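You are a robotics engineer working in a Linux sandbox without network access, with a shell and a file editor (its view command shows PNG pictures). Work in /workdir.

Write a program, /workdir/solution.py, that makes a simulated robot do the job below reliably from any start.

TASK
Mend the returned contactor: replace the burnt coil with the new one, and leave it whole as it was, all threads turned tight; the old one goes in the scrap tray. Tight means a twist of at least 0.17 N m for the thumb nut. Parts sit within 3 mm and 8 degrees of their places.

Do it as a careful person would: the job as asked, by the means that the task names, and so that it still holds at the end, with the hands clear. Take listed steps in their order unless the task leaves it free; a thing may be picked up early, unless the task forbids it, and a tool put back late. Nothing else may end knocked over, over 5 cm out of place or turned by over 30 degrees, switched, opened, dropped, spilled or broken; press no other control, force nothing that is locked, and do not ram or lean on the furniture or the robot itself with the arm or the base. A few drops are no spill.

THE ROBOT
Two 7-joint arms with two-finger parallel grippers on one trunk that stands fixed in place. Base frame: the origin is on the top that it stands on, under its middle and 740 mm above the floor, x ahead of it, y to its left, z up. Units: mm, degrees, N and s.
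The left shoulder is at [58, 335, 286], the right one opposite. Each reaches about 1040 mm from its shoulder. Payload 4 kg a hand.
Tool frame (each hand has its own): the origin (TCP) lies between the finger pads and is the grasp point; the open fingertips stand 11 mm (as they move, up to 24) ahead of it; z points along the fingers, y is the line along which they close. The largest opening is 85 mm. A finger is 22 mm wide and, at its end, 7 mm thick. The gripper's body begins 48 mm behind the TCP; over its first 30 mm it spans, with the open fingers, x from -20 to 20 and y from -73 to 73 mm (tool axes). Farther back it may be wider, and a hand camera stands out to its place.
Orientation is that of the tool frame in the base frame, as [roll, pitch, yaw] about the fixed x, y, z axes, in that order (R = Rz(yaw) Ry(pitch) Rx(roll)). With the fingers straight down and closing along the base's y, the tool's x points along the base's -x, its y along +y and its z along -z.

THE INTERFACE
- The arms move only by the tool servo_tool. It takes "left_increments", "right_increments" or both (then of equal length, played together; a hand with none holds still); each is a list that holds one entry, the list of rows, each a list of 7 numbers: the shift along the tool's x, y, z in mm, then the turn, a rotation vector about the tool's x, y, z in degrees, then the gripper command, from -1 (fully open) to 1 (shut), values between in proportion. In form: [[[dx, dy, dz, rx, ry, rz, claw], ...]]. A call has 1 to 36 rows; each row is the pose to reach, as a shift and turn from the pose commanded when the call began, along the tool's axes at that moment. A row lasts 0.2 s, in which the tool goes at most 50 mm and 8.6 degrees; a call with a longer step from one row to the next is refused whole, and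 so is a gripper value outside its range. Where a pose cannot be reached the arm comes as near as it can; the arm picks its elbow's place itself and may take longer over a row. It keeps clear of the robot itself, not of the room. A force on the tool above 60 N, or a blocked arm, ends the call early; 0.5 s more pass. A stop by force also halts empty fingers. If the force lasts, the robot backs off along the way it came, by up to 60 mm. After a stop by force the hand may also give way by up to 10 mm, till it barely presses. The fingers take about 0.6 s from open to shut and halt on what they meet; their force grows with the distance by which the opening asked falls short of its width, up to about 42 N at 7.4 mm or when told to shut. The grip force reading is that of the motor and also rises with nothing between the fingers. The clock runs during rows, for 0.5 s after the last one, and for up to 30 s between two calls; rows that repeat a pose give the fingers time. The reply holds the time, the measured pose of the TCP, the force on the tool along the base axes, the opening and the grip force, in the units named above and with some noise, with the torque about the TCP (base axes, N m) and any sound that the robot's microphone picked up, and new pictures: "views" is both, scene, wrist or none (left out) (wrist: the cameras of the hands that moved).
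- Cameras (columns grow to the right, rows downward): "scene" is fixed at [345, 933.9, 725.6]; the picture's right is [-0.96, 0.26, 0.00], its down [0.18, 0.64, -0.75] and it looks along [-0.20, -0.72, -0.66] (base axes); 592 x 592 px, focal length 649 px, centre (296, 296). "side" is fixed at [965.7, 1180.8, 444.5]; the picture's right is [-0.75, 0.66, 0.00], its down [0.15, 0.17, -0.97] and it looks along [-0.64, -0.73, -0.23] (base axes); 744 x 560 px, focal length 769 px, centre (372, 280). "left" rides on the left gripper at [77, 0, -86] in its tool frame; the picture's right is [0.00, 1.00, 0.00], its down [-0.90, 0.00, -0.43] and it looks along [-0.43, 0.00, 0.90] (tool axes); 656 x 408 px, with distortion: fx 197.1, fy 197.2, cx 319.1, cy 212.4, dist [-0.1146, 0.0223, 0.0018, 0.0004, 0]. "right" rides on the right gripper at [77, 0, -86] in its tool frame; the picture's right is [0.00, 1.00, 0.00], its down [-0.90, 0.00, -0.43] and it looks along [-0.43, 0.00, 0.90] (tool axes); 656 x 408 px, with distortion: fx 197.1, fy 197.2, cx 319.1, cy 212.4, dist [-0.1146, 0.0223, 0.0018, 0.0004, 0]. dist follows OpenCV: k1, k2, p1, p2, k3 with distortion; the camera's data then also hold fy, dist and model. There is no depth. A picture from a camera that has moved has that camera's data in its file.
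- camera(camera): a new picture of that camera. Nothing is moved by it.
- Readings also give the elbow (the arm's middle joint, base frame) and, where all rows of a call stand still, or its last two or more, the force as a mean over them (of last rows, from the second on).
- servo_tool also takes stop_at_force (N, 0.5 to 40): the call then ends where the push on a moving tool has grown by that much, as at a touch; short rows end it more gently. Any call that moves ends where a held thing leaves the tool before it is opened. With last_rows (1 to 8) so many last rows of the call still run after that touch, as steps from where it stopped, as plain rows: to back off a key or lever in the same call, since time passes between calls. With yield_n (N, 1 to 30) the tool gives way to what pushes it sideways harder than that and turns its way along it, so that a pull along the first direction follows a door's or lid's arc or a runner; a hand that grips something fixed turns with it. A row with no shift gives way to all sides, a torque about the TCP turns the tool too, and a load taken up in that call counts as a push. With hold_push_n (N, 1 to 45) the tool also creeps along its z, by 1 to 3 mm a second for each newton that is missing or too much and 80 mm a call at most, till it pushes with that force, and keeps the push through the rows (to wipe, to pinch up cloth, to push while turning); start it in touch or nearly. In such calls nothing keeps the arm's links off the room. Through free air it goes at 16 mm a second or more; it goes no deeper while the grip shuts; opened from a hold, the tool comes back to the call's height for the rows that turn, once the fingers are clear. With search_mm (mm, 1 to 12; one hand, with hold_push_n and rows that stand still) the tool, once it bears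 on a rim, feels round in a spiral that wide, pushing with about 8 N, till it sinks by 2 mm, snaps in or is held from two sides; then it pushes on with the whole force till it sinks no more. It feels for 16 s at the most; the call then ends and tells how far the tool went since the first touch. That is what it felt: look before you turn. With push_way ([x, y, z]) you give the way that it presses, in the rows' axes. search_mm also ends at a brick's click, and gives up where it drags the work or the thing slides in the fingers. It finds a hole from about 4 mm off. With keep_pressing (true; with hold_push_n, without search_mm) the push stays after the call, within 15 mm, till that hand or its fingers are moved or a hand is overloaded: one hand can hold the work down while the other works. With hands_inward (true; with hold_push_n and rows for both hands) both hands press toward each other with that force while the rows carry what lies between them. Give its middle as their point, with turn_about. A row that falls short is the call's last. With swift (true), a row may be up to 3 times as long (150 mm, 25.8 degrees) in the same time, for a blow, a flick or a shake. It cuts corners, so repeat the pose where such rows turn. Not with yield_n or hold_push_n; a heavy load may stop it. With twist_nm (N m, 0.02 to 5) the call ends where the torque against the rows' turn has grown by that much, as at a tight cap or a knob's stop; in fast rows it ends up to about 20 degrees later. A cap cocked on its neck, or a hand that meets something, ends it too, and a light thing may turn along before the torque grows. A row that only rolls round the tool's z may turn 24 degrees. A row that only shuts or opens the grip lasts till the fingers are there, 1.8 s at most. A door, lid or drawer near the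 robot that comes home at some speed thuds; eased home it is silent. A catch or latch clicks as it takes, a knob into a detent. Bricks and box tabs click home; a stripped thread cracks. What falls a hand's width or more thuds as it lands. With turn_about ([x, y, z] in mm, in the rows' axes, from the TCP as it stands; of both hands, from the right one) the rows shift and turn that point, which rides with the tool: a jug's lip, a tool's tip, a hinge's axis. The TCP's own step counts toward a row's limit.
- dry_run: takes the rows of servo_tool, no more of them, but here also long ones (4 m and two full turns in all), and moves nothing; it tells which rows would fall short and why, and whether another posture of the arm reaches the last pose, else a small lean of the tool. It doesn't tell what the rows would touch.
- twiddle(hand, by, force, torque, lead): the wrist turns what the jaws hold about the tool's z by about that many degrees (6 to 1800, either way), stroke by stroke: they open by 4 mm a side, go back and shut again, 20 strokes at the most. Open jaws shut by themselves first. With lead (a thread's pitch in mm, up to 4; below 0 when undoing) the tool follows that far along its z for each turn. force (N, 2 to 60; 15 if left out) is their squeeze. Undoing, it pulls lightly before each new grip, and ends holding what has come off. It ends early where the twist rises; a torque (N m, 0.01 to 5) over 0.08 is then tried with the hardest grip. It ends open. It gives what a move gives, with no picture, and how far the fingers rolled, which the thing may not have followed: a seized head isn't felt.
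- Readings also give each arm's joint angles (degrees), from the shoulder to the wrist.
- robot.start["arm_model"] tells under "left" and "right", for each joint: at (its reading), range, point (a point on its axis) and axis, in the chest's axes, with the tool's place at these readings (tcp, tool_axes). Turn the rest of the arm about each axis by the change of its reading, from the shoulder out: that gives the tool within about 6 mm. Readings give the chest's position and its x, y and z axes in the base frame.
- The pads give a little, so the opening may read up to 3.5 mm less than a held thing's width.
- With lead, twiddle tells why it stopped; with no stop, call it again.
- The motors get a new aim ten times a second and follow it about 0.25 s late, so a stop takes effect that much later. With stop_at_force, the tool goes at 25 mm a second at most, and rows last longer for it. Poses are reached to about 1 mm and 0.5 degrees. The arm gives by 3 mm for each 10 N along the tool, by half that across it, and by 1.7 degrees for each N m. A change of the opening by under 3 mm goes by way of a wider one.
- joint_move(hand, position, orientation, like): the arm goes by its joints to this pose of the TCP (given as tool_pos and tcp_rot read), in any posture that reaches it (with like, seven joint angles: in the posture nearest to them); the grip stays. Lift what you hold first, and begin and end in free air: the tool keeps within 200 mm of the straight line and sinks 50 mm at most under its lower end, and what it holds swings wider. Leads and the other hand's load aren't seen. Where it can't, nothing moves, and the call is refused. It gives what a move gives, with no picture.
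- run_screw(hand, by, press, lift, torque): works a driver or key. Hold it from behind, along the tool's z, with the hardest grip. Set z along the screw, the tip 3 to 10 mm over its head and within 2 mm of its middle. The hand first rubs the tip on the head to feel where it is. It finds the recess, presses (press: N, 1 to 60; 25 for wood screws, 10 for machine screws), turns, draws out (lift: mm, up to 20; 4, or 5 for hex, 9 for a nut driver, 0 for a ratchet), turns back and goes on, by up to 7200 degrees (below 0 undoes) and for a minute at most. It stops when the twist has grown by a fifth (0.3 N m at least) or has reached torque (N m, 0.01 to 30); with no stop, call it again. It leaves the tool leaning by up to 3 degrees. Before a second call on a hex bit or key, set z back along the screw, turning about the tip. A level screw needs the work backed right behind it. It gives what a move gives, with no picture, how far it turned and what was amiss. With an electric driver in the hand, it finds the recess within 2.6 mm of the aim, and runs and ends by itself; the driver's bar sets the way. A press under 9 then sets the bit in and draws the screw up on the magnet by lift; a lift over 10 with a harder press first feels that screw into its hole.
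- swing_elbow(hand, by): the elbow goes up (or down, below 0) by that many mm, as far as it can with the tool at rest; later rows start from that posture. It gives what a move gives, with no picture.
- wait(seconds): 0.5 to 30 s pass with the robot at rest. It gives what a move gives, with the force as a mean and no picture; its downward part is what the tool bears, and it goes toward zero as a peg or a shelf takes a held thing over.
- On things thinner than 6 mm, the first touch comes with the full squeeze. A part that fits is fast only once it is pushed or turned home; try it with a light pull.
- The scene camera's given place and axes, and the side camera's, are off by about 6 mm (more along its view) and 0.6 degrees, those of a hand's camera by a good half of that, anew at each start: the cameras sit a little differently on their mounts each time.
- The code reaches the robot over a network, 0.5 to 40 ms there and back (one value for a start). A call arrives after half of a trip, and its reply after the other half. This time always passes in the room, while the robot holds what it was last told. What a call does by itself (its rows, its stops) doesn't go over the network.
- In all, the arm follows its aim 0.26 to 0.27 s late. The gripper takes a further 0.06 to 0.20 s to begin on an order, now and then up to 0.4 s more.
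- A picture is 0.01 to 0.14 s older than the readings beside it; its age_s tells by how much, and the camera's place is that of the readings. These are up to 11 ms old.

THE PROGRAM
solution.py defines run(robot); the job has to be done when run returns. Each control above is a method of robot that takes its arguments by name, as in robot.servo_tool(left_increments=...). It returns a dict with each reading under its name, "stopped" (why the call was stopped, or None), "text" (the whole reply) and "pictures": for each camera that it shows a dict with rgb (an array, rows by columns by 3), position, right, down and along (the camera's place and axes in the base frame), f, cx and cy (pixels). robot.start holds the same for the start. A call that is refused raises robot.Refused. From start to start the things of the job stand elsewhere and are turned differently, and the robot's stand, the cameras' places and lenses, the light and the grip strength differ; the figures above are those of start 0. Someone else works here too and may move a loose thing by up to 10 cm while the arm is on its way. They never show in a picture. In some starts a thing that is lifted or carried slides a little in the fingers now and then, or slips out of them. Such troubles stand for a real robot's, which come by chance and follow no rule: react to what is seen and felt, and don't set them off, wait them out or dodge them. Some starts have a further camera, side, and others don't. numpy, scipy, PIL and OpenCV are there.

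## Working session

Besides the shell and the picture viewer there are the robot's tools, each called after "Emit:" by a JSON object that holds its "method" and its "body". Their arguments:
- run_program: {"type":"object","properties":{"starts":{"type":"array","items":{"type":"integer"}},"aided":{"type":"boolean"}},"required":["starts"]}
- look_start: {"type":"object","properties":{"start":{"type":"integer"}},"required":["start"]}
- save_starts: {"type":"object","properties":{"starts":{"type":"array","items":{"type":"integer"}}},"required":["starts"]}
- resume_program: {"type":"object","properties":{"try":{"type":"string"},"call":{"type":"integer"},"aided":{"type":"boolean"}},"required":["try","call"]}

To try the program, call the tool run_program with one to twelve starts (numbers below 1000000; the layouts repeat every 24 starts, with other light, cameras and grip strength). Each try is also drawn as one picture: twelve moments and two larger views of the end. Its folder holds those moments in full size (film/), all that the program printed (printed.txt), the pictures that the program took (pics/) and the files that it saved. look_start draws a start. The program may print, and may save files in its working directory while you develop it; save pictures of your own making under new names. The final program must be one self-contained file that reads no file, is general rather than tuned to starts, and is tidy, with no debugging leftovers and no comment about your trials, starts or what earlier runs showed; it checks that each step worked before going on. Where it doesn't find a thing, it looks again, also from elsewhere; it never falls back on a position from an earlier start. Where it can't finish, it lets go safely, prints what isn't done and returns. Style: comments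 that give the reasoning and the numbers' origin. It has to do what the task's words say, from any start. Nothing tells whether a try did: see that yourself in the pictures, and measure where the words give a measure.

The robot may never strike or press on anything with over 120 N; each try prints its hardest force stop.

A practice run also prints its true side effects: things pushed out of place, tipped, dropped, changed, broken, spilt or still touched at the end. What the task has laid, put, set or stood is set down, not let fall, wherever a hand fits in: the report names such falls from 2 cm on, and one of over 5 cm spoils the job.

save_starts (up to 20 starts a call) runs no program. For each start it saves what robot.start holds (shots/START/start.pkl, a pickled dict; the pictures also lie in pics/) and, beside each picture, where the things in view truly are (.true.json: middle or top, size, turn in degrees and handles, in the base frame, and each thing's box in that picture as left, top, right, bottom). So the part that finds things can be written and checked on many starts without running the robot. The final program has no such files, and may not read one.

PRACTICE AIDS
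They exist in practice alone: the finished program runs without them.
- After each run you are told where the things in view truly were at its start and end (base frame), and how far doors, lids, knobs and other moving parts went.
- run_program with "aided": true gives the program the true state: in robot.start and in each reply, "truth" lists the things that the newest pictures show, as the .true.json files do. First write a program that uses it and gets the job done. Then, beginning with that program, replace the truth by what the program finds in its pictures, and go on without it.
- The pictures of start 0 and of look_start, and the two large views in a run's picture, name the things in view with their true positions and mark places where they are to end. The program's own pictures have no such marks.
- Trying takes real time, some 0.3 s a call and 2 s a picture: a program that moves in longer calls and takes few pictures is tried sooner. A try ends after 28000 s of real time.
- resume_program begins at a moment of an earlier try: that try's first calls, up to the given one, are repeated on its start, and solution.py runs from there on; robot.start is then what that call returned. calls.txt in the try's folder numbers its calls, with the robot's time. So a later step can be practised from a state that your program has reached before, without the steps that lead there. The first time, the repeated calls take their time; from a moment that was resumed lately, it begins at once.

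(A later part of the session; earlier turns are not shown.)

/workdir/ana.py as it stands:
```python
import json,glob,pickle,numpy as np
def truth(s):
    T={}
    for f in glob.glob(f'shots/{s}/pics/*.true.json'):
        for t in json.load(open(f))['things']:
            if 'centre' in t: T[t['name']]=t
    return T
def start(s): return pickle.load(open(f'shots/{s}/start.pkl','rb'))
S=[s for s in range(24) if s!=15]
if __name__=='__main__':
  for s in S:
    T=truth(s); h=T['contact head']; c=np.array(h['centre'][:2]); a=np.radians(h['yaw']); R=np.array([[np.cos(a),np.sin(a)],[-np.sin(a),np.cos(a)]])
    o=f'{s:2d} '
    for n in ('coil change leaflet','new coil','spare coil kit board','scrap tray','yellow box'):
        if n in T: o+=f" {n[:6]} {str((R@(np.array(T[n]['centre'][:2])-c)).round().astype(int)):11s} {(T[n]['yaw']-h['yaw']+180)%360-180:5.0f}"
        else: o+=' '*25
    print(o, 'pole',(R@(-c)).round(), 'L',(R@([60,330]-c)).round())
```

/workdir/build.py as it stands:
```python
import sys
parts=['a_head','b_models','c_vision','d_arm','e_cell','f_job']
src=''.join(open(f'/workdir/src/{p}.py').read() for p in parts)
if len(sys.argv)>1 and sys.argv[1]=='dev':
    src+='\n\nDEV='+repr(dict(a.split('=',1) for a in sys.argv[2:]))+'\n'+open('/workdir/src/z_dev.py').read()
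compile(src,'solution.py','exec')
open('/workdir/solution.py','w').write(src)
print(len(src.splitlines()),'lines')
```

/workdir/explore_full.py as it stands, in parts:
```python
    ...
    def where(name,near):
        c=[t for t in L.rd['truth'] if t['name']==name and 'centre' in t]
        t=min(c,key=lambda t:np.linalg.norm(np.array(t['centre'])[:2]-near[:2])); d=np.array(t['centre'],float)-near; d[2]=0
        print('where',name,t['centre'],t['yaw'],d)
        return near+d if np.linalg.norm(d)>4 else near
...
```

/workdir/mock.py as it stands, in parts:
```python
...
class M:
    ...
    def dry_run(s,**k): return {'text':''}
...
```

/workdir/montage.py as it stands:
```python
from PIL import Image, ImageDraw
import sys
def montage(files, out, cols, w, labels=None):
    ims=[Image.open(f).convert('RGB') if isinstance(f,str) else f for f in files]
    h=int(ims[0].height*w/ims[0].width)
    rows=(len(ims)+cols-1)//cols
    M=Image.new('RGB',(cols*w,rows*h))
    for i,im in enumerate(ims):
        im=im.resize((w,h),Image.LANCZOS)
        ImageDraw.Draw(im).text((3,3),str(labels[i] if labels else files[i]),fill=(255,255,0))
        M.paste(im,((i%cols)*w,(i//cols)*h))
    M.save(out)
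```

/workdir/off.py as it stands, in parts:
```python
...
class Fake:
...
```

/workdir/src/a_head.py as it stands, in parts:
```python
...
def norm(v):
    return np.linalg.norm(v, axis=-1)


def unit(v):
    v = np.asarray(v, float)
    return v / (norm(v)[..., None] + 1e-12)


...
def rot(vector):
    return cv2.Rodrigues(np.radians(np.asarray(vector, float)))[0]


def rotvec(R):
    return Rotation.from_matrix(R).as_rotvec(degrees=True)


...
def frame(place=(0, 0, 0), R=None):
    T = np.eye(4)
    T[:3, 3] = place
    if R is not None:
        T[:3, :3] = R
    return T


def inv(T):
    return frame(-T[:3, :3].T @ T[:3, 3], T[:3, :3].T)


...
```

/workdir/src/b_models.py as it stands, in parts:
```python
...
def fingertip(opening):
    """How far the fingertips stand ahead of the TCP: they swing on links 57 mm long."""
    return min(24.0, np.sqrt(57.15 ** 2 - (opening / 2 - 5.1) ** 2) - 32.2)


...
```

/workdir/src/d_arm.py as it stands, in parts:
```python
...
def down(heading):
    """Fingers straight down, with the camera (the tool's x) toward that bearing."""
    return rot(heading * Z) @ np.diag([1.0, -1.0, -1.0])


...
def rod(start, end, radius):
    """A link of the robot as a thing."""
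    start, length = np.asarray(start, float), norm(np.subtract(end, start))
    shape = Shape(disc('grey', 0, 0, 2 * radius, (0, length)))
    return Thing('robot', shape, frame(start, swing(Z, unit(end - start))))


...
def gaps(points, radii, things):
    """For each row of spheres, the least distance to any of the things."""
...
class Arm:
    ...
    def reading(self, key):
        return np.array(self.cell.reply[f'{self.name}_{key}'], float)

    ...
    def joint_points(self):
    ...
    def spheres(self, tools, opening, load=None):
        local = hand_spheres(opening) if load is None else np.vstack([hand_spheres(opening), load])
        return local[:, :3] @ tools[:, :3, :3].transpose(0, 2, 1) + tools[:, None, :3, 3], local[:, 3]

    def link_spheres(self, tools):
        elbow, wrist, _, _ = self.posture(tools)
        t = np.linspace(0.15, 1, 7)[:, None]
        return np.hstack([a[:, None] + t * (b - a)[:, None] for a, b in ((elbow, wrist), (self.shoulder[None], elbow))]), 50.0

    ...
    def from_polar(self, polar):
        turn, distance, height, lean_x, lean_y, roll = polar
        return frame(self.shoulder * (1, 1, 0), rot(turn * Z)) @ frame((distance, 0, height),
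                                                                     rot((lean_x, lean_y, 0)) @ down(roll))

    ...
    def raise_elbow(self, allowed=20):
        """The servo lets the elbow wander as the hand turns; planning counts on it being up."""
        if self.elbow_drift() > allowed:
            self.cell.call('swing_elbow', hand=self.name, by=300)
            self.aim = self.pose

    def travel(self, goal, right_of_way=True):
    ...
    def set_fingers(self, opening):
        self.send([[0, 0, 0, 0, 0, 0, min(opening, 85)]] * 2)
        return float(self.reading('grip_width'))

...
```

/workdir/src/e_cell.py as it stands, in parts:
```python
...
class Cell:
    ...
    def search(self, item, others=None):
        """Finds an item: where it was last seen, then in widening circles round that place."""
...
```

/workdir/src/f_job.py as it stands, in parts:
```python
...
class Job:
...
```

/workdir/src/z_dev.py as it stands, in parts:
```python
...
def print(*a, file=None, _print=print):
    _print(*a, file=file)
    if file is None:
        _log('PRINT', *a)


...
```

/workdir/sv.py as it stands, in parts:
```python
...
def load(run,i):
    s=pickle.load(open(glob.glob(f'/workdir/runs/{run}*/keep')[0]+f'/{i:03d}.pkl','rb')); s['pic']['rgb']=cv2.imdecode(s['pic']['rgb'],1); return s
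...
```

```bash
cd /workdir; for s in 0 5 8; do echo == $s; n=$(grep -n 'PRINT Trying' runs/023_start$s/log.txt | head -1 | cut -d: -f1); sed -n "$((n-14)),$((n+22))p" runs/023_start$s/log.txt | grep -E '#|plan|close_in' | grep -v picture | sed -E 's/ +/ /g' | cut -c1-210; done
```

```text
== 0
 88.1 18c > close_in(thumb nut, Grasp(right at [ 0. 0. 27.5] y=[-1. 0. 0.] z=[ 0. 0. -1.] w=24.7 o=39))
 90.6 18c #34 servo r n=2 [0. 0. 0. 0. 0. 0.] -> [ 63.1 -103.7 135.3] [ 179.8 -0.2 -180. ] F [-0.9 -0.2 0.6] T 0.0 w 38.4 0.0 q [ 18 140 34 96] el10 
 97.3 19c #35 servo r n=30 [ -33.6 250.5 -244.4 -0. -0. 144.1] -> [ 97.2 147.2 379.8] [179.9 0.1 35.9] F [ 0. -0.9 -0.8] T 0.02 w 38.4 0.2 q [ 27 65 94 -41] el40 
 100.2 19c #36 servo r n=15 [ 47.2 -42.5 190.5 -0. 0. 36. ] -> [109.6 208.4 235.2] [179.8 -0.1 -0.2] F [-0.4 -0.2 -0.4] T -0.01 w 38.4 0.0 q [ 32 72 77 -71] el69 SHORT 
 101.3 19c #37 swing r n=0 {'by': 300} -> [109.7 208.5 235.7] [179.9 -0.1 -0.2] F [0.2 0.3 0. ] T 0.02 w 38.4 0.1 q [ 28 72 76 -73] el60 SHORT 
 101.3 19c ! close_in NoWay the right arm fell short of a pose
 103.4 19c #38 wait r n=0 {'seconds': 1.5} -> [109.8 208.4 235.7] [179.8 -0.1 -0.2] F [0.1 0.1 0.5] T -0.02 w 38.4 0.0 q [ 28 72 76 -73] el60 
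 103.4 19c > close_in(thumb nut, Grasp(right at [ 0. 0. 27.5] y=[-1. 0. 0.] z=[ 0. 0. -1.] w=24.7 o=39))
 104.2 19c #39 servo r n=6 [ 0.2 -0.7 46.2 0.2 -0.1 -0.1] -> [109.8 208.4 235.7] [179.8 -0.1 -0.2] F [ 0. 0.4 -0.5] T 0.01 w 38.4 0.1 q [ 28 72 76 -73] el60 SHORT 
 105.5 19c #40 swing r n=0 {'by': 300} -> [109.9 208.4 235.8] [179.9 -0.1 -0.2] F [-0.6 -0.3 -0.5] T -0.01 w 38.4 0.1 q [ 12 72 74 -80] el24 SHORT 
 105.5 19c ! close_in NoWay the right arm fell short of a pose
 107.5 19c #41 wait r n=0 {'seconds': 1.5} -> [109.8 208.4 235.7] [179.9 -0.1 -0.2] F [0.2 0.7 0. ] T -0.01 w 38.4 0.0 q [ 12 72 74 -80] el21 
 107.5 19c > close_in(thumb nut, Grasp(right at [ 0. 0. 27.5] y=[-1. 0. 0.] z=[ 0. 0. -1.] w=24.7 o=39))
 108.3 19c #42 servo r n=6 [ 0.2 -0.7 46.2 0.1 -0.1 -0.1] -> [109.8 208.4 235.7] [179.9 -0.1 -0.2] F [ 0.1 0.5 -1.1] T 0.04 w 38.4 0.0 q [ 12 72 74 -80] el21 SHORT 
 109.2 19c #43 swing r n=0 {'by': 300} -> [109.8 208.4 235.7] [179.9 -0.1 -0.2] F [ 0.5 0.6 -0.1] T 0.03 w 38.4 0.0 q [ 12 72 74 -80] el21 SHORT 
 109.2 19c ! close_in NoWay the right arm fell short of a pose
 111.2 19c #44 wait r n=0 {'seconds': 1.5} -> [109.8 208.4 235.7] [179.9 -0.1 -0.2] F [ 1.2 -0.1 -0.5] T 0.02 w 38.4 0.1 q [ 12 72 74 -80] el21 
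== 5
 205.2 19c #68 servo l n=2 [0. 0. 0. 0. 0. 0.] -> [ -39.1 -175.2 27.2] [-179.9 0.2 162.1] F [-0.2 0.4 0. ] T 0.01 w 38.6 0.0 q [-20 91 43 79] el73 
 206.5 19c #69 servo l n=4 [ 0. -0. -60. 0. 0. 0.] -> [ -39.3 -175.6 87.4] [-180. 0.4 162. ] F [ 0.7 -0.1 -0.5] T -0.02 w 38.6 0.1 q [-23 89 52 80] el75 
 206.5 19c > close_in(thumb nut, Grasp(left at [ 0. 0. 27.5] y=[ 1. -0.2 0. ] z=[ 0. 0. -1.] w=24.7 o=39))
 209.4 19c #71 servo l n=13 [-105.4 -1.8 -101.7 -0.1 0.3 -6.1] -> [ 47.7 -206.8 190. ] [179.9 0.2 167.1] F [ 0.1 0.5 -0.3] T -0.01 w 38.6 0.1 q [-24 77 68 90] el69 SHORT 
 210.6 19c #72 swing l n=0 {'by': 300} -> [ 47.3 -206.5 189.9] [179.9 0.2 167.1] F [-0.2 -0.5 1.1] T 0.02 w 38.6 0.0 q [-13 77 67 95] el36 SHORT 
 210.6 19c ! close_in NoWay the left arm fell short of a pose
 212.6 19c #73 wait l n=0 {'seconds': 1.5} -> [ 47.3 -206.5 189.8] [179.9 0.2 167.1] F [ 0. 1.3 -0.9] T 0.01 w 38.6 0.0 q [-13 77 67 95] el36 
 213.9 19c #74 servo l n=4 [ 0. 0. -30. 0. 0. 0.] -> [ 47.2 -206.1 208.6] [179.9 0.2 167.1] F [ 0.4 -0.6 -0.2] T -0.02 w 38.6 0.2 q [-13 75 70 95] el36 SHORT 
 214.8 19c #75 swing l n=0 {'by': 300} -> [ 47.2 -206.1 208.4] [179.9 0.2 167.1] F [0.1 0.5 0.3] T -0.01 w 38.6 0.1 q [-13 75 70 95] el36 SHORT 
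 214.8 19c > close_in(thumb nut, Grasp(left at [ 0. 0. 27.5] y=[ 1. -0.2 0. ] z=[ 0. 0. -1.] w=24.7 o=39))
 215.5 20c #76 servo l n=5 [-13.2 -0.1 19. 0.1 0.2 -1. ] -> [ 47.2 -206.1 208.4] [179.9 0.2 167.1] F [ 0.1 -1.1 -0.1] T 0.0 w 38.6 0.1 q [-13 75 70 95] el36 SHORT 
 216.4 20c #77 swing l n=0 {'by': 300} -> [ 47.2 -206.1 208.4] [179.9 0.2 167.1] F [-0.5 0.1 -0.4] T 0.0 w 38.6 0.2 q [-13 75 70 95] el36 SHORT 
 216.4 20c ! close_in NoWay the left arm fell short of a pose
 218.4 20c #78 wait l n=0 {'seconds': 1.5} -> [ 47.2 -206.1 208.4] [179.9 0.2 167.1] F [0.7 0.4 0.6] T 0.0 w 38.6 0.1 q [-13 75 70 95] el36 
 218.4 20c > close_in(thumb nut, Grasp(left at [ 0. 0. 27.5] y=[ 1. -0.2 0. ] z=[ 0. 0. -1.] w=24.7 o=39))
 219.2 20c #79 servo l n=5 [-13.2 -0.1 19. 0.1 0.2 -1. ] -> [ 47.2 -206.1 208.4] [179.9 0.2 167.1] F [0.8 0.7 0.7] T 0.0 w 38.6 0.0 q [-13 75 70 95] el38 SHORT 
 220.0 20c #80 swing l n=0 {'by': 300} -> [ 47.2 -206.1 208.4] [179.9 0.2 167.1] F [0.3 0.4 0.1] T 0.01 w 38.6 0.0 q [-13 75 70 95] el37 SHORT 
 220.0 20c ! close_in NoWay the left arm fell short of a pose
== 8
 418.8 22c #163 servo r n=5 [ 0. 0. -60. 0. 0. 0.] -> [ 99. -143. 99.1] [179.9 12.4 84.1] F [0.8 0.6 0.3] T -0.02 w 67.1 0.1 q [ 4 138 37 5] el2 
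 418.8 23c = plan(new coil, seat, None) -> Step(Grasp(right at [ 0. -0. 28.] y=[-1. -0. -0.] z=[ 0. 0. -1.] w=36.0 o=58) -> [200.2 313.6 0.1] yaw 180.0 tilt 0.0 last=False) new coil: c=[182.5 346.2 15.5] yaw -1
 418.8 23c > close_in(new coil, Grasp(right at [ 0. -0. 28.] y=[-1. -0. -0.] z=[ 0. 0. -1.] w=36.0 o=58))
 420.3 23c #165 servo r n=2 [0. 0. 0. 0. 0. 0.] -> [ 99.1 -143. 98.7] [179.9 12.5 84.1] F [-0.2 0.4 0.2] T 0.02 w 58.1 0.0 q [ 4 138 37 5] el3 
 426.1 23c #166 servo r n=27 [483.8 33.5 -93. -1.4 12.1 -12.9] -> [186.9 342.1 88.1] [-179.8 0.7 96.5] F [-1.3 0. -0.1] T -0.02 w 58.1 0.0 q [ 3 38 78 18] el5 SHORT 
 426.1 23c ! close_in NoWay the right arm fell short of a pose
 428.2 23c #167 wait r n=0 {'seconds': 1.5} -> [186.9 342.1 88.5] [-179.8 0.6 96.4] F [ 0.1 -0.1 0.1] T 0.0 w 58.1 0.0 q [ 3 38 78 18] el5 
 429.1 23c #168 servo r n=4 [ 0. 0. -30. 0. 0. 0.] -> [186.8 342. 99.8] [-179.8 0.6 96.4] F [-0.1 0. 0.5] T 0.02 w 58.1 0.1 q [ 3 37 80 18] el3 SHORT 
 429.1 23c = plan(new coil, seat, None) -> Step(Grasp(right at [ 0. 3.2 27.5] y=[-1. -0. -0.] z=[ 0. -0.3 -1. ] w=36.0 o=58) -> [200.2 313.6 0.1] yaw 180.0 tilt 0.0 last=False) new coil: c=[182.5 346.2 15.5] ya
 429.1 23c > close_in(new coil, Grasp(right at [ 0. 3.2 27.5] y=[-1. -0. -0.] z=[ 0. -0.3 -1. ] w=36.0 o=58))
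 430.4 23c #169 servo r n=7 [-15.5 -3.5 14.4 -0.1 15.6 -0.7] -> [186.7 342. 98.9] [-179.8 0.6 96.4] F [-0.1 0.6 -0.3] T 0.0 w 58.1 0.1 q [ 3 37 80 18] el3 SHORT 
 430.4 23c ! close_in NoWay the right arm fell short of a pose
 432.4 23c #170 wait r n=0 {'seconds': 1.5} -> [186.7 342.1 98.9] [-179.8 0.6 96.4] F [-0.1 0.1 0.4] T 0.03 w 58.1 0.1 q [ 3 37 80 18] el3 
 433.1 23c #171 servo r n=4 [ 0. -0. -30. 0. 0. 0.] -> [186.8 342. 98.9] [-179.8 0.6 96.4] F [ 0.1 0.2 -0.1] T -0.01 w 58.1 0.2 q [ 3 37 80 18] el3 SHORT 
 433.1 23c = plan(new coil, seat, None) -> Step(Grasp(right at [ 0. 3.2 27.5] y=[-1. -0. -0.] z=[ 0. -0.3 -1. ] w=36.0 o=58) -> [200.2 313.6 0.1] yaw 180.0 tilt 0.0 last=False) new coil: c=[182.5 346.2 15.5] ya
 433.1 23c > close_in(new coil, Grasp(right at [ 0. 3.2 27.5] y=[-1. -0. -0.] z=[ 0. -0.3 -1. ] w=36.0 o=58))
 434.4 23c #172 servo r n=7 [-15.5 -3.5 13.5 -0.1 15.6 -0.7] -> [186.7 342.1 99. ] [-179.8 0.6 96.4] F [ 0.7 -0.1 -0.1] T 0.02 w 58.1 0.0 q [ 3 37 80 18] el3 SHORT 
 434.4 23c ! close_in NoWay the right arm fell short of a pose
```

```bash
cd /workdir && cat > src/x_dry.py <<'E'
def _probe(job):
    cell=job.cell; L,R=cell.arms; rob=cell.robot._r
    def dry(arm,tools,claw):
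        steps=[inv(arm.aim)@t for t in tools]
        rows=[[*s[:3,3],*rotvec(s[:3,:3]),claw] for s in steps]
        return rob.dry_run(**{arm.name+'_increments':[rows]})
    out=[]
    R.travel(frame((60,60,200),down(90)))
    for beta,dist in ((90,380),(45,380),(0,380),(135,380),(170,380),(90,520)):
        L.travel(L.from_polar([beta,dist,380,0,0,0]),right_of_way=False); L.raise_elbow()
        for op in (85,40):
          if op==40 and beta not in (0,): continue
          R.set_fingers(op)
          for z in (30,80,130,160,190,220,260,320):
            for heading in (-150,-120,-90,-45,0,45,90,120,150):
                tools=[frame((60,150+3*k,z),down(90+heading)) for k in range(35)]
                r=dry(R,[frame((60,60,z),down(90+heading))]+tools,1-2*op/85)
                out.append(dict(beta=beta,dist=dist,op=op,z=z,h=heading,text=r['text'],q=L.reading('joint angles'),pts=L.joint_points()))
          R.set_fingers(85)
          pickle.dump(out,open('dry.pkl','wb'))
Job.tasks=lambda self:[('probe',_probe,self)]
E
python3 build.py dev extra=x_dry.py
```

```text
2134 lines
```

Emit:
{"method": "run_program", "body": {"starts": [1], "aided": true}}

```text
start 1: the program ran to its end; ended at 61 s after 531 calls; force stops 0; side effects: none; picture: runs/024_start1/film.png
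truly, at the start (base frame, mm): new coil middle [480.0, 492.0, 17.0], turned -78.0 degrees; contact head middle [364.0, 378.0, 79.0], turned -135.0 degrees; thumb nut middle [388.0, 402.0, 110.0], turned -135.0 degrees; thumb nut middle [340.0, 354.0, 110.0], turned -135.0 degrees; burnt coil middle [363.0, 379.0, 42.0], turned -135.0 degrees; scrap tray top [130.0, 132.0, 4.0], turned -138.0 degrees; magnet housing middle [364.0, 378.0, 62.0], turned -135.0 degrees; repair jig middle [364.0, 378.0, 9.0], turned -135.0 degrees; spare coil kit board middle [558.0, 639.0, 4.0], turned -131.0 degrees; coil change leaflet middle [564.0, 235.0, 133.0], turned -141.0 degrees; scrap tray middle [130.0, 132.0, 15.0], turned -138.0 degrees; yellow box middle [138.0, -74.0, 8.0], turned -134.0 degrees
truly, at the end (base frame, mm): new coil middle [480.0, 492.0, 17.0], turned -78.0 degrees; contact head middle [364.0, 378.0, 79.0], turned -135.0 degrees; thumb nut middle [388.0, 402.0, 110.0], turned -135.0 degrees; thumb nut middle [340.0, 354.0, 110.0], turned -135.0 degrees; burnt coil middle [363.0, 379.0, 42.0], turned -135.0 degrees; scrap tray top [130.0, 132.0, 4.0], turned -138.0 degrees; scrap tray middle [130.0, 132.0, 15.0], turned -138.0 degrees; yellow box middle [138.0, -74.0, 8.0], turned -134.0 degrees
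The contactor is mended.
```

```bash
cd /workdir && cp runs/024_start1/dry.pkl . && cat > t13.py <<'E'
import pickle,re,numpy as np,itertools
D=pickle.load(open('dry.pkl','rb'))
for d in D:
    m=re.search(r'\(row (\d+): ([^;]*)',d['text'])
    d['lim']=330-(150+3*(int(m[1])-2))+1.5 if m else 0; d['why']=m[2] if m else ''
if __name__=='__main__':
  for key,g in itertools.groupby(D,lambda d:(d['beta'],d['dist'],d['op'])):
    g=list(g); print(key,np.round(g[0]['q'][:4]),[d['h'] for d in g[:9]])
    for z,gg in itertools.groupby(g,lambda d:d['z']):
        print(f'{z:4d}',' '.join(f"{d['lim']:4.0f}{'b' if 'body' in d['why'] else ' ' if 'other' in d['why'] else '?'}" for d in gg))
E
python3 t13.py
```

```text
(90, 380, 85) [-108.   10.  -22.   83.] [-150, -120, -90, -45, 0, 45, 90, 120, 150]
  30  184b  184b  184b  128b  184b  184b  184b  184b  184b
  80  184b  184b  124b  124   148b  184b  124b  184b  184b
 130  100b  116b  124b  124   146   136   124b  184b  184b
 160  106   116b  124b  124   148   130   124b  112b  100 
 190  106   112   122   112   146   128   122   122   100 
 220  104   112   124   116   142   122   124   124    98 
 260   98   112   124   112   134   118   124   124    94 
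 320    0?   92   112   106   118   112   112   116    92 
(45, 380, 85) [-77.  13. -41.  82.] [-150, -120, -90, -45, 0, 45, 90, 120, 150]
  30  184b  184b  184b  128b  184b  184b  184b  184b  184b
  80  184b  184b  124b  130   148b  184b  124b  184b  184b
 130  104b  116b  124b  130   148   122   124b  184b  184b
 160  100   116b  124b  130   148   122   124b  112b  106 
 190  100   118   124   118   148   106   124   110   106 
 220   98   118   128   106   142   104   128   110   106 
 260   86   122   128    94   112   106   128   106    80 
 320   80   100   104    82   100    92   104    94     0?
(0, 380, 85) [-36.  14. -48.  82.] [-150, -120, -90, -45, 0, 45, 90, 120, 150]
  30  184b  184b  184b  128b  184b  184b  184b  184b  184b
  80  184b  184b  124b  134   148b  184b  124b  184b  184b
 130  106b  116b  124b  140   152   134   124b  184b  184b
 160  110   118   128b  140   154   134   128b  112   116 
 190  112   124   130   128   160   118   130   116   116 
 220  110   128   134   110   152   112   134   116   116 
 260   94   130   136    92   122   112   136   118    88 
 320   88   110   112    92    98   100   112   104     0?
(0, 380, 40) [-36.  14. -48.  82.] [-150, -120, -90, -45, 0, 45, 90, 120, 150]
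  30  184b  184b  116b  128b  146b  184b  116b  184b  184b
  80  104b  110b  116b  134   148b  130   116b  184b  184b
 130  106b  112b  118b  140   152   134   118b  184b  184b
 160  110   116   124   140   154   134   122   112   116 
 190  112   122   128   128   160   118   128   112   116 
 220  110   124   130   110   152   110   130   112   116 
 260   92   116   122    92   122   106   122   110    88 
 320   86    94    94    92    98    88    94    92     0?
(135, 380, 85) [-122.    9.   16.   84.] [-150, -120, -90, -45, 0, 45, 90, 120, 150]
  30  184b  184b  184b  128b  184b  184b  184b  184b  184b
  80  184b  184b  124b  124   148b  184b  124b  184b  184b
 130  106b  116b  124b  122   142   142   124b  184b  184b
 160  116   116b  124b  118   158   140   124b  122   100 
 190  116   112   130   118   158   136   130   130   104 
 220  112   110   134   122   152   134   134   134   104 
 260  106   110   134   122   146   128   134   134   104 
 320   92    92   124   118   134   128   124   128   100 
(170, 380, 85) [-144.   10.   32.   83.] [-150, -120, -90, -45, 0, 45, 90, 120, 150]
  30  184b  184b  184b  128b  184b  184b  184b  184b  184b
  80  184b  184b  124b  124   148b  184b  124b  184b  184b
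 130  118b  116b  124b  140   146   152   124b  184b  184b
 160  124   116b  130   136   166   152   130   128   116 
 190  124   116   140   130   166   152   140   136   116 
 220  124   116   146   124   166   148   146   140   112 
 260  122   112   146   128   160   140   146   142   110 
 320  112   110   140   128   152   142   140   140   112 
(90, 520, 85) [-90.  30.   2.  53.] [-150, -120, -90, -45, 0, 45, 90, 120, 150]
  30  184b  184b  184b  128b  184b  184b  184b  184b  184b
  80  184b  184b  124b  128   148b  184b  124b  184b  184b
 130  100b  116b  124b  128   146   128   124b  184b  184b
 160  100   116b  124b  128   146   122   124b  112b  104 
 190  100   116   124   116   146   116   124   116   104 
 220   94   116   124   110   140   106   124   118   104 
 260   82   118   122   104   106   104   124   116    86 
 320    0?   94    98    80     0?   88    98    86     0?
```

```bash
cd /workdir && cat > t14.py <<'E'
from off import *
from t13 import D
from scipy.optimize import minimize
c=Cell(Fake(ana.start(1))); L,R=c.arms
D=[d for d in D if 0<d['lim']<180]
T=np.array([frame((60,330-d['lim'],d['z']),down(90+d['h'])) for d in D])
import collections
G=collections.defaultdict(list)
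for i,d in enumerate(D): G[(d['beta'],d['dist'],d['op'])].append(i)
def res(p,hs=None):
    out=np.zeros(len(D))
    for k,I in G.items():
        d=D[I[0]]; pts=d['pts']; axis=rot((90-d['q'][0])*Z)@X
        sh=L.shoulder
        th=[rod(sh*(1,1,0),sh,p[0]),rod(sh-p[2]*axis,sh+p[3]*axis,p[1]),rod(sh+p[5]*axis,pts[3],p[4])]
        P,r=R.spheres(T[I],k[2])
        out[I]=np.minimum(gaps(P,r,th),gaps(*R.link_spheres(T[I]),th))
    return out
def cost(p):
    r=res(p); return np.mean(np.where(r>0,4*r*r,r*r))
m=minimize(cost,[48,48,65,65,48,0],method='Powell',options=dict(xtol=.01,ftol=.01)); print(m.x,m.fun)
r=res(m.x); print(np.percentile(r,[1,10,50,90,99,100]))
for k,I in G.items():
    print(k)
    for z in (130,160,190,220,260,320): print(z,' '.join(f"{next((r[i] for i in I if D[i]['z']==z and D[i]['h']==h),np.nan):4.0f}" for h in (-150,-120,-90,-45,0,45,90,120,150)))
E
python3 t14.py
```

```text
[50.2 47.1 53.5 55.2 47.4 39.6] 71.26679680730196
[-17.6 -11.9  -3.2   4.9   9.   11.8]
(90, 380, 85)
130  -10    4   -0   -8  -13  -11   -0  nan  nan
160   -8    4   -0   -1  -10  -13   -0    1  -10
190  -15    1   -3   -3  -13  -11   -3    6  -10
220  -14    1   -0   -4   -8  -12   -0   -1   -7
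260  -12    7    4   -3  -10   -8    4    2   -7
320  nan    6    4    4  -13   -2    4    5    1
(45, 380, 85)
130   -7    4   -0  -13  -10  -11   -0  nan  nan
160  -10    4   -0   -8  -10   -4   -0    1   -5
190  -10    6   -0   -8   -9  -12   -0   -2  -11
220   -5   -3    3  -11   -5  -11    3   -2   -4
260  -11    3    8    1  -13   -5    8    1   -1
320   -2    5    7    2  -16    0    7    5  nan
(0, 380, 85)
130  -11   -2   -0   -1   -7   -8   -0  nan  nan
160   -8   -0    3   -1  -20   -3    3   -5   -4
190  -10    2   -4   -7  -16   -4   -4   -2   -7
220   -6    8  -10   -8  -19   -5  -10   -3   -4
260    6   10   -4   -0    4   10   -4    2   -1
320   12    3   -6    2  -15    9   -6    5  nan
(0, 380, 40)
130  -11   -5    1   -1   -7   -8    1  nan  nan
160   -8   -3    2   -1  -20   -3   -1   -5   -4
190  -10   -1   -7   -7  -16   -4   -7   -4   -7
220   -6    8   -5   -8  -19   -8   -5   -5   -4
260    3    3   -6   -5    4    6   -6   -2   -1
320    7    0   -5    2  -15    3   -5   -4  nan
(135, 380, 85)
130   -4    4   -0  -11  -16  -13   -0  nan  nan
160  -11    4   -0   -5   -4  -13   -0    8  -10
190  -18   -3    6    1   -9  -11    6    3  -11
220  -14   -2    1    2   -9   -8    1   -1   -7
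260  -12    4    4   -1   -8   -7    4    2   -6
320  -16   -1    6    7   -8    3    6    8    2
(170, 380, 85)
130   -3   -6   -0   -5  -13  -10   -0  nan  nan
160    2   -5    5   -3  -10  -13    5    6   -5
190  -15  -12    2   -1  -14   -8    2   11  -12
220  -14   -8   -0   -6  -10   -6   -0    1  -11
260  -10   -4    0   -4   -8   -8    0    0   -8
320   -8    4    6    5   -4    5    6    7    3
(90, 520, 85)
130  -10    4   -0   -8  -13   -8   -0  nan  nan
160  -10    4   -0   -3  -13   -8   -0    1   -7
190  -10    4   -0  -14  -12  -14   -0    4   -8
220   -9    2   -0  -10   -6  -13   -0    5   -1
260   -8    8    4    2   -5    2    7    6   -4
320  nan    5    4   -2  nan    6    4   -2  nan
```

```bash
cd /workdir && cat > t15.py <<'E'
from off import *
from t13 import D
from scipy.optimize import least_squares
c=Cell(Fake(ana.start(1))); L,R=c.arms
D=[d for d in D if 0<d['lim']<180]
T=np.array([frame((60,330-d['lim'],d['z']),down(90+d['h'])) for d in D])
import collections
G=collections.defaultdict(list)
for i,d in enumerate(D): G[(d['beta'],d['dist'],d['op'])].append(i)
def cyl(P,a,b,r):
    u=unit(b-a); t=(P-a)@u; l=norm(b-a); g=np.stack([norm(P-a-t[...,None]*u)-r,np.abs(t-l/2)-l/2],-1)
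    return norm(np.maximum(g,0))+np.minimum(g.max(-1),0)
p0=dict(col=48,sr=48,sa=55,sb=55,ur=47,uo=35,ue=0,px=6,py=30,pk=.6,pz=-55,pr=19,cx=83,cz=-100,cr=22,vx=62,vy=22,vz=-152,vr=25,bx=-42,bz=-96,br=22,wr=47,qy=45,qz=-78,qr=21)
def res(x):
    p=dict(zip(p0,x)); out=np.zeros(len(D))
    for k,I in G.items():
        d=D[I[0]]; pts=d['pts']; axis=rot((90-d['q'][0])*Z)@X; sh=L.shoulder; inner=k[2]/2
        half=[(s*p['px'],p['py']+p['pk']*inner,p['pz'],p['pr']) for s in (1,-1)]+[(p['vx'],p['vy'],p['vz'],p['vr']),(0,p['qy'],p['qz'],p['qr']),(0,inner+12,fingertip(k[2])-50,17)]
        H=np.vstack([half,np.array(half)*(1,-1,1,1),[(p['cx'],0,p['cz'],p['cr']),(p['bx'],0,p['bz'],p['br'])]+[(0,0,-z,p['wr']) for z in range(124,320,31)]])
        P=H[:,:3]@T[I][:,:3,:3].transpose(0,2,1)+T[I][:,None,:3,3]
        g=np.min([cyl(P,sh*(1,1,0),sh,p['col']),cyl(P,sh-p['sa']*axis,sh+p['sb']*axis,p['sr']),cyl(P,sh+p['uo']*axis,pts[3]+p['ue']*axis,p['ur'])],0)-H[:,3]
        out[I]=g.min(1)
    return out
x0=np.array(list(p0.values()),float); w=np.array([30 if k=='pk' else 3 if k in('col','pr','cr','vr','br','qr') else .5 for k in p0])
def f(x):
    r=res(x); return np.r_[np.where(r>0,2*r,r),w*(x-x0)]
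m=least_squares(f,x0,diff_step=1e-2); print({k:round(v,1) for k,v in zip(p0,m.x.tolist())})
r=res(m.x); print(np.percentile(r,[1,10,50,90,99,100]))
for k,I in G.items():
    if k[0] in (45,135) or k[2]==40: continue
    print(k)
    for z in (130,160,190,220,260,320): print(z,' '.join(f"{next((r[i] for i in I if D[i]['z']==z and D[i]['h']==h),np.nan):4.0f}" for h in (-150,-120,-90,-45,0,45,90,120,150)))
E
python3 t15.py
```

```text
{'col': 53.9, 'sr': 52.4, 'sa': 58.3, 'sb': 59.7, 'ur': 59.6, 'uo': 18.1, 'ue': 30.6, 'px': 8.0, 'py': 29.9, 'pk': 0.5, 'pz': -67.4, 'pr': 14.4, 'cx': 75.9, 'cz': -111.7, 'cr': 16.8, 'vx': 57.2, 'vy': 19.3, 'vz': -157.4, 'vr': 23.7, 'bx': -35.0, 'bz': -96.5, 'br': 19.8, 'wr': 39.2, 'qy': 39.7, 'qz': -87.5, 'qr': 18.2}
[-14.5  -9.4  -1.6   2.6  10.2  19. ]
(90, 380, 85)
130   -1    0   -1   -2   -1   -6   -1  nan  nan
160    1    0   -1   -1    1   -8   -1   -2   -1
190   -6   -3   -4   -5   -8   -7   -4    2   -8
220   -8   -2   -3   -7   -6   -8   -3   -2  -15
260   -8   -1   -9   -9   -8   -5   -9   -3  -11
320  nan   -6  -10   -2  -11   -2  -10   -3   -5
(0, 380, 85)
130  -10   -1   -1    3   -6   -7   -1  nan  nan
160   -7   -0   -1    3  -12   -0   -1   -4   -1
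190   -9   -1   -7   -3   -7    5   -7   -6    1
220   -4    1  -12   -2   -5    2  -12  -12    1
260    1    4   -9   -7   -2    2   -9   -4    1
320   11    7    8    2  -14    8    8   10  nan
(170, 380, 85)
130    1   -2   -1   -4   -9    1   -1  nan  nan
160    7   -2    1   -2   -3    2    1    6   -2
190    1   -6   -1   -3   -3    4   -1    8   -8
220    2  -12   -1   -4    4    3   -1    2   -3
260    2  -12   -3    0    3   -3   -3    6   -5
320   -2   -5    2    3    2    5    2    6   -1
(90, 520, 85)
130   -1    0   -1   -3   -1   -2   -1  nan  nan
160   -1    0   -1    4   -1   -7   -1   -2    1
190   -2    0   -1   -6    2   -5   -1    0    1
220   -7   -1   -1    0    4   -3   -1    2    4
260  -13    3   -1   -3   -4   -3    2    0   -9
320  nan   14   -0   -2  nan   19   -0   -6  nan
```

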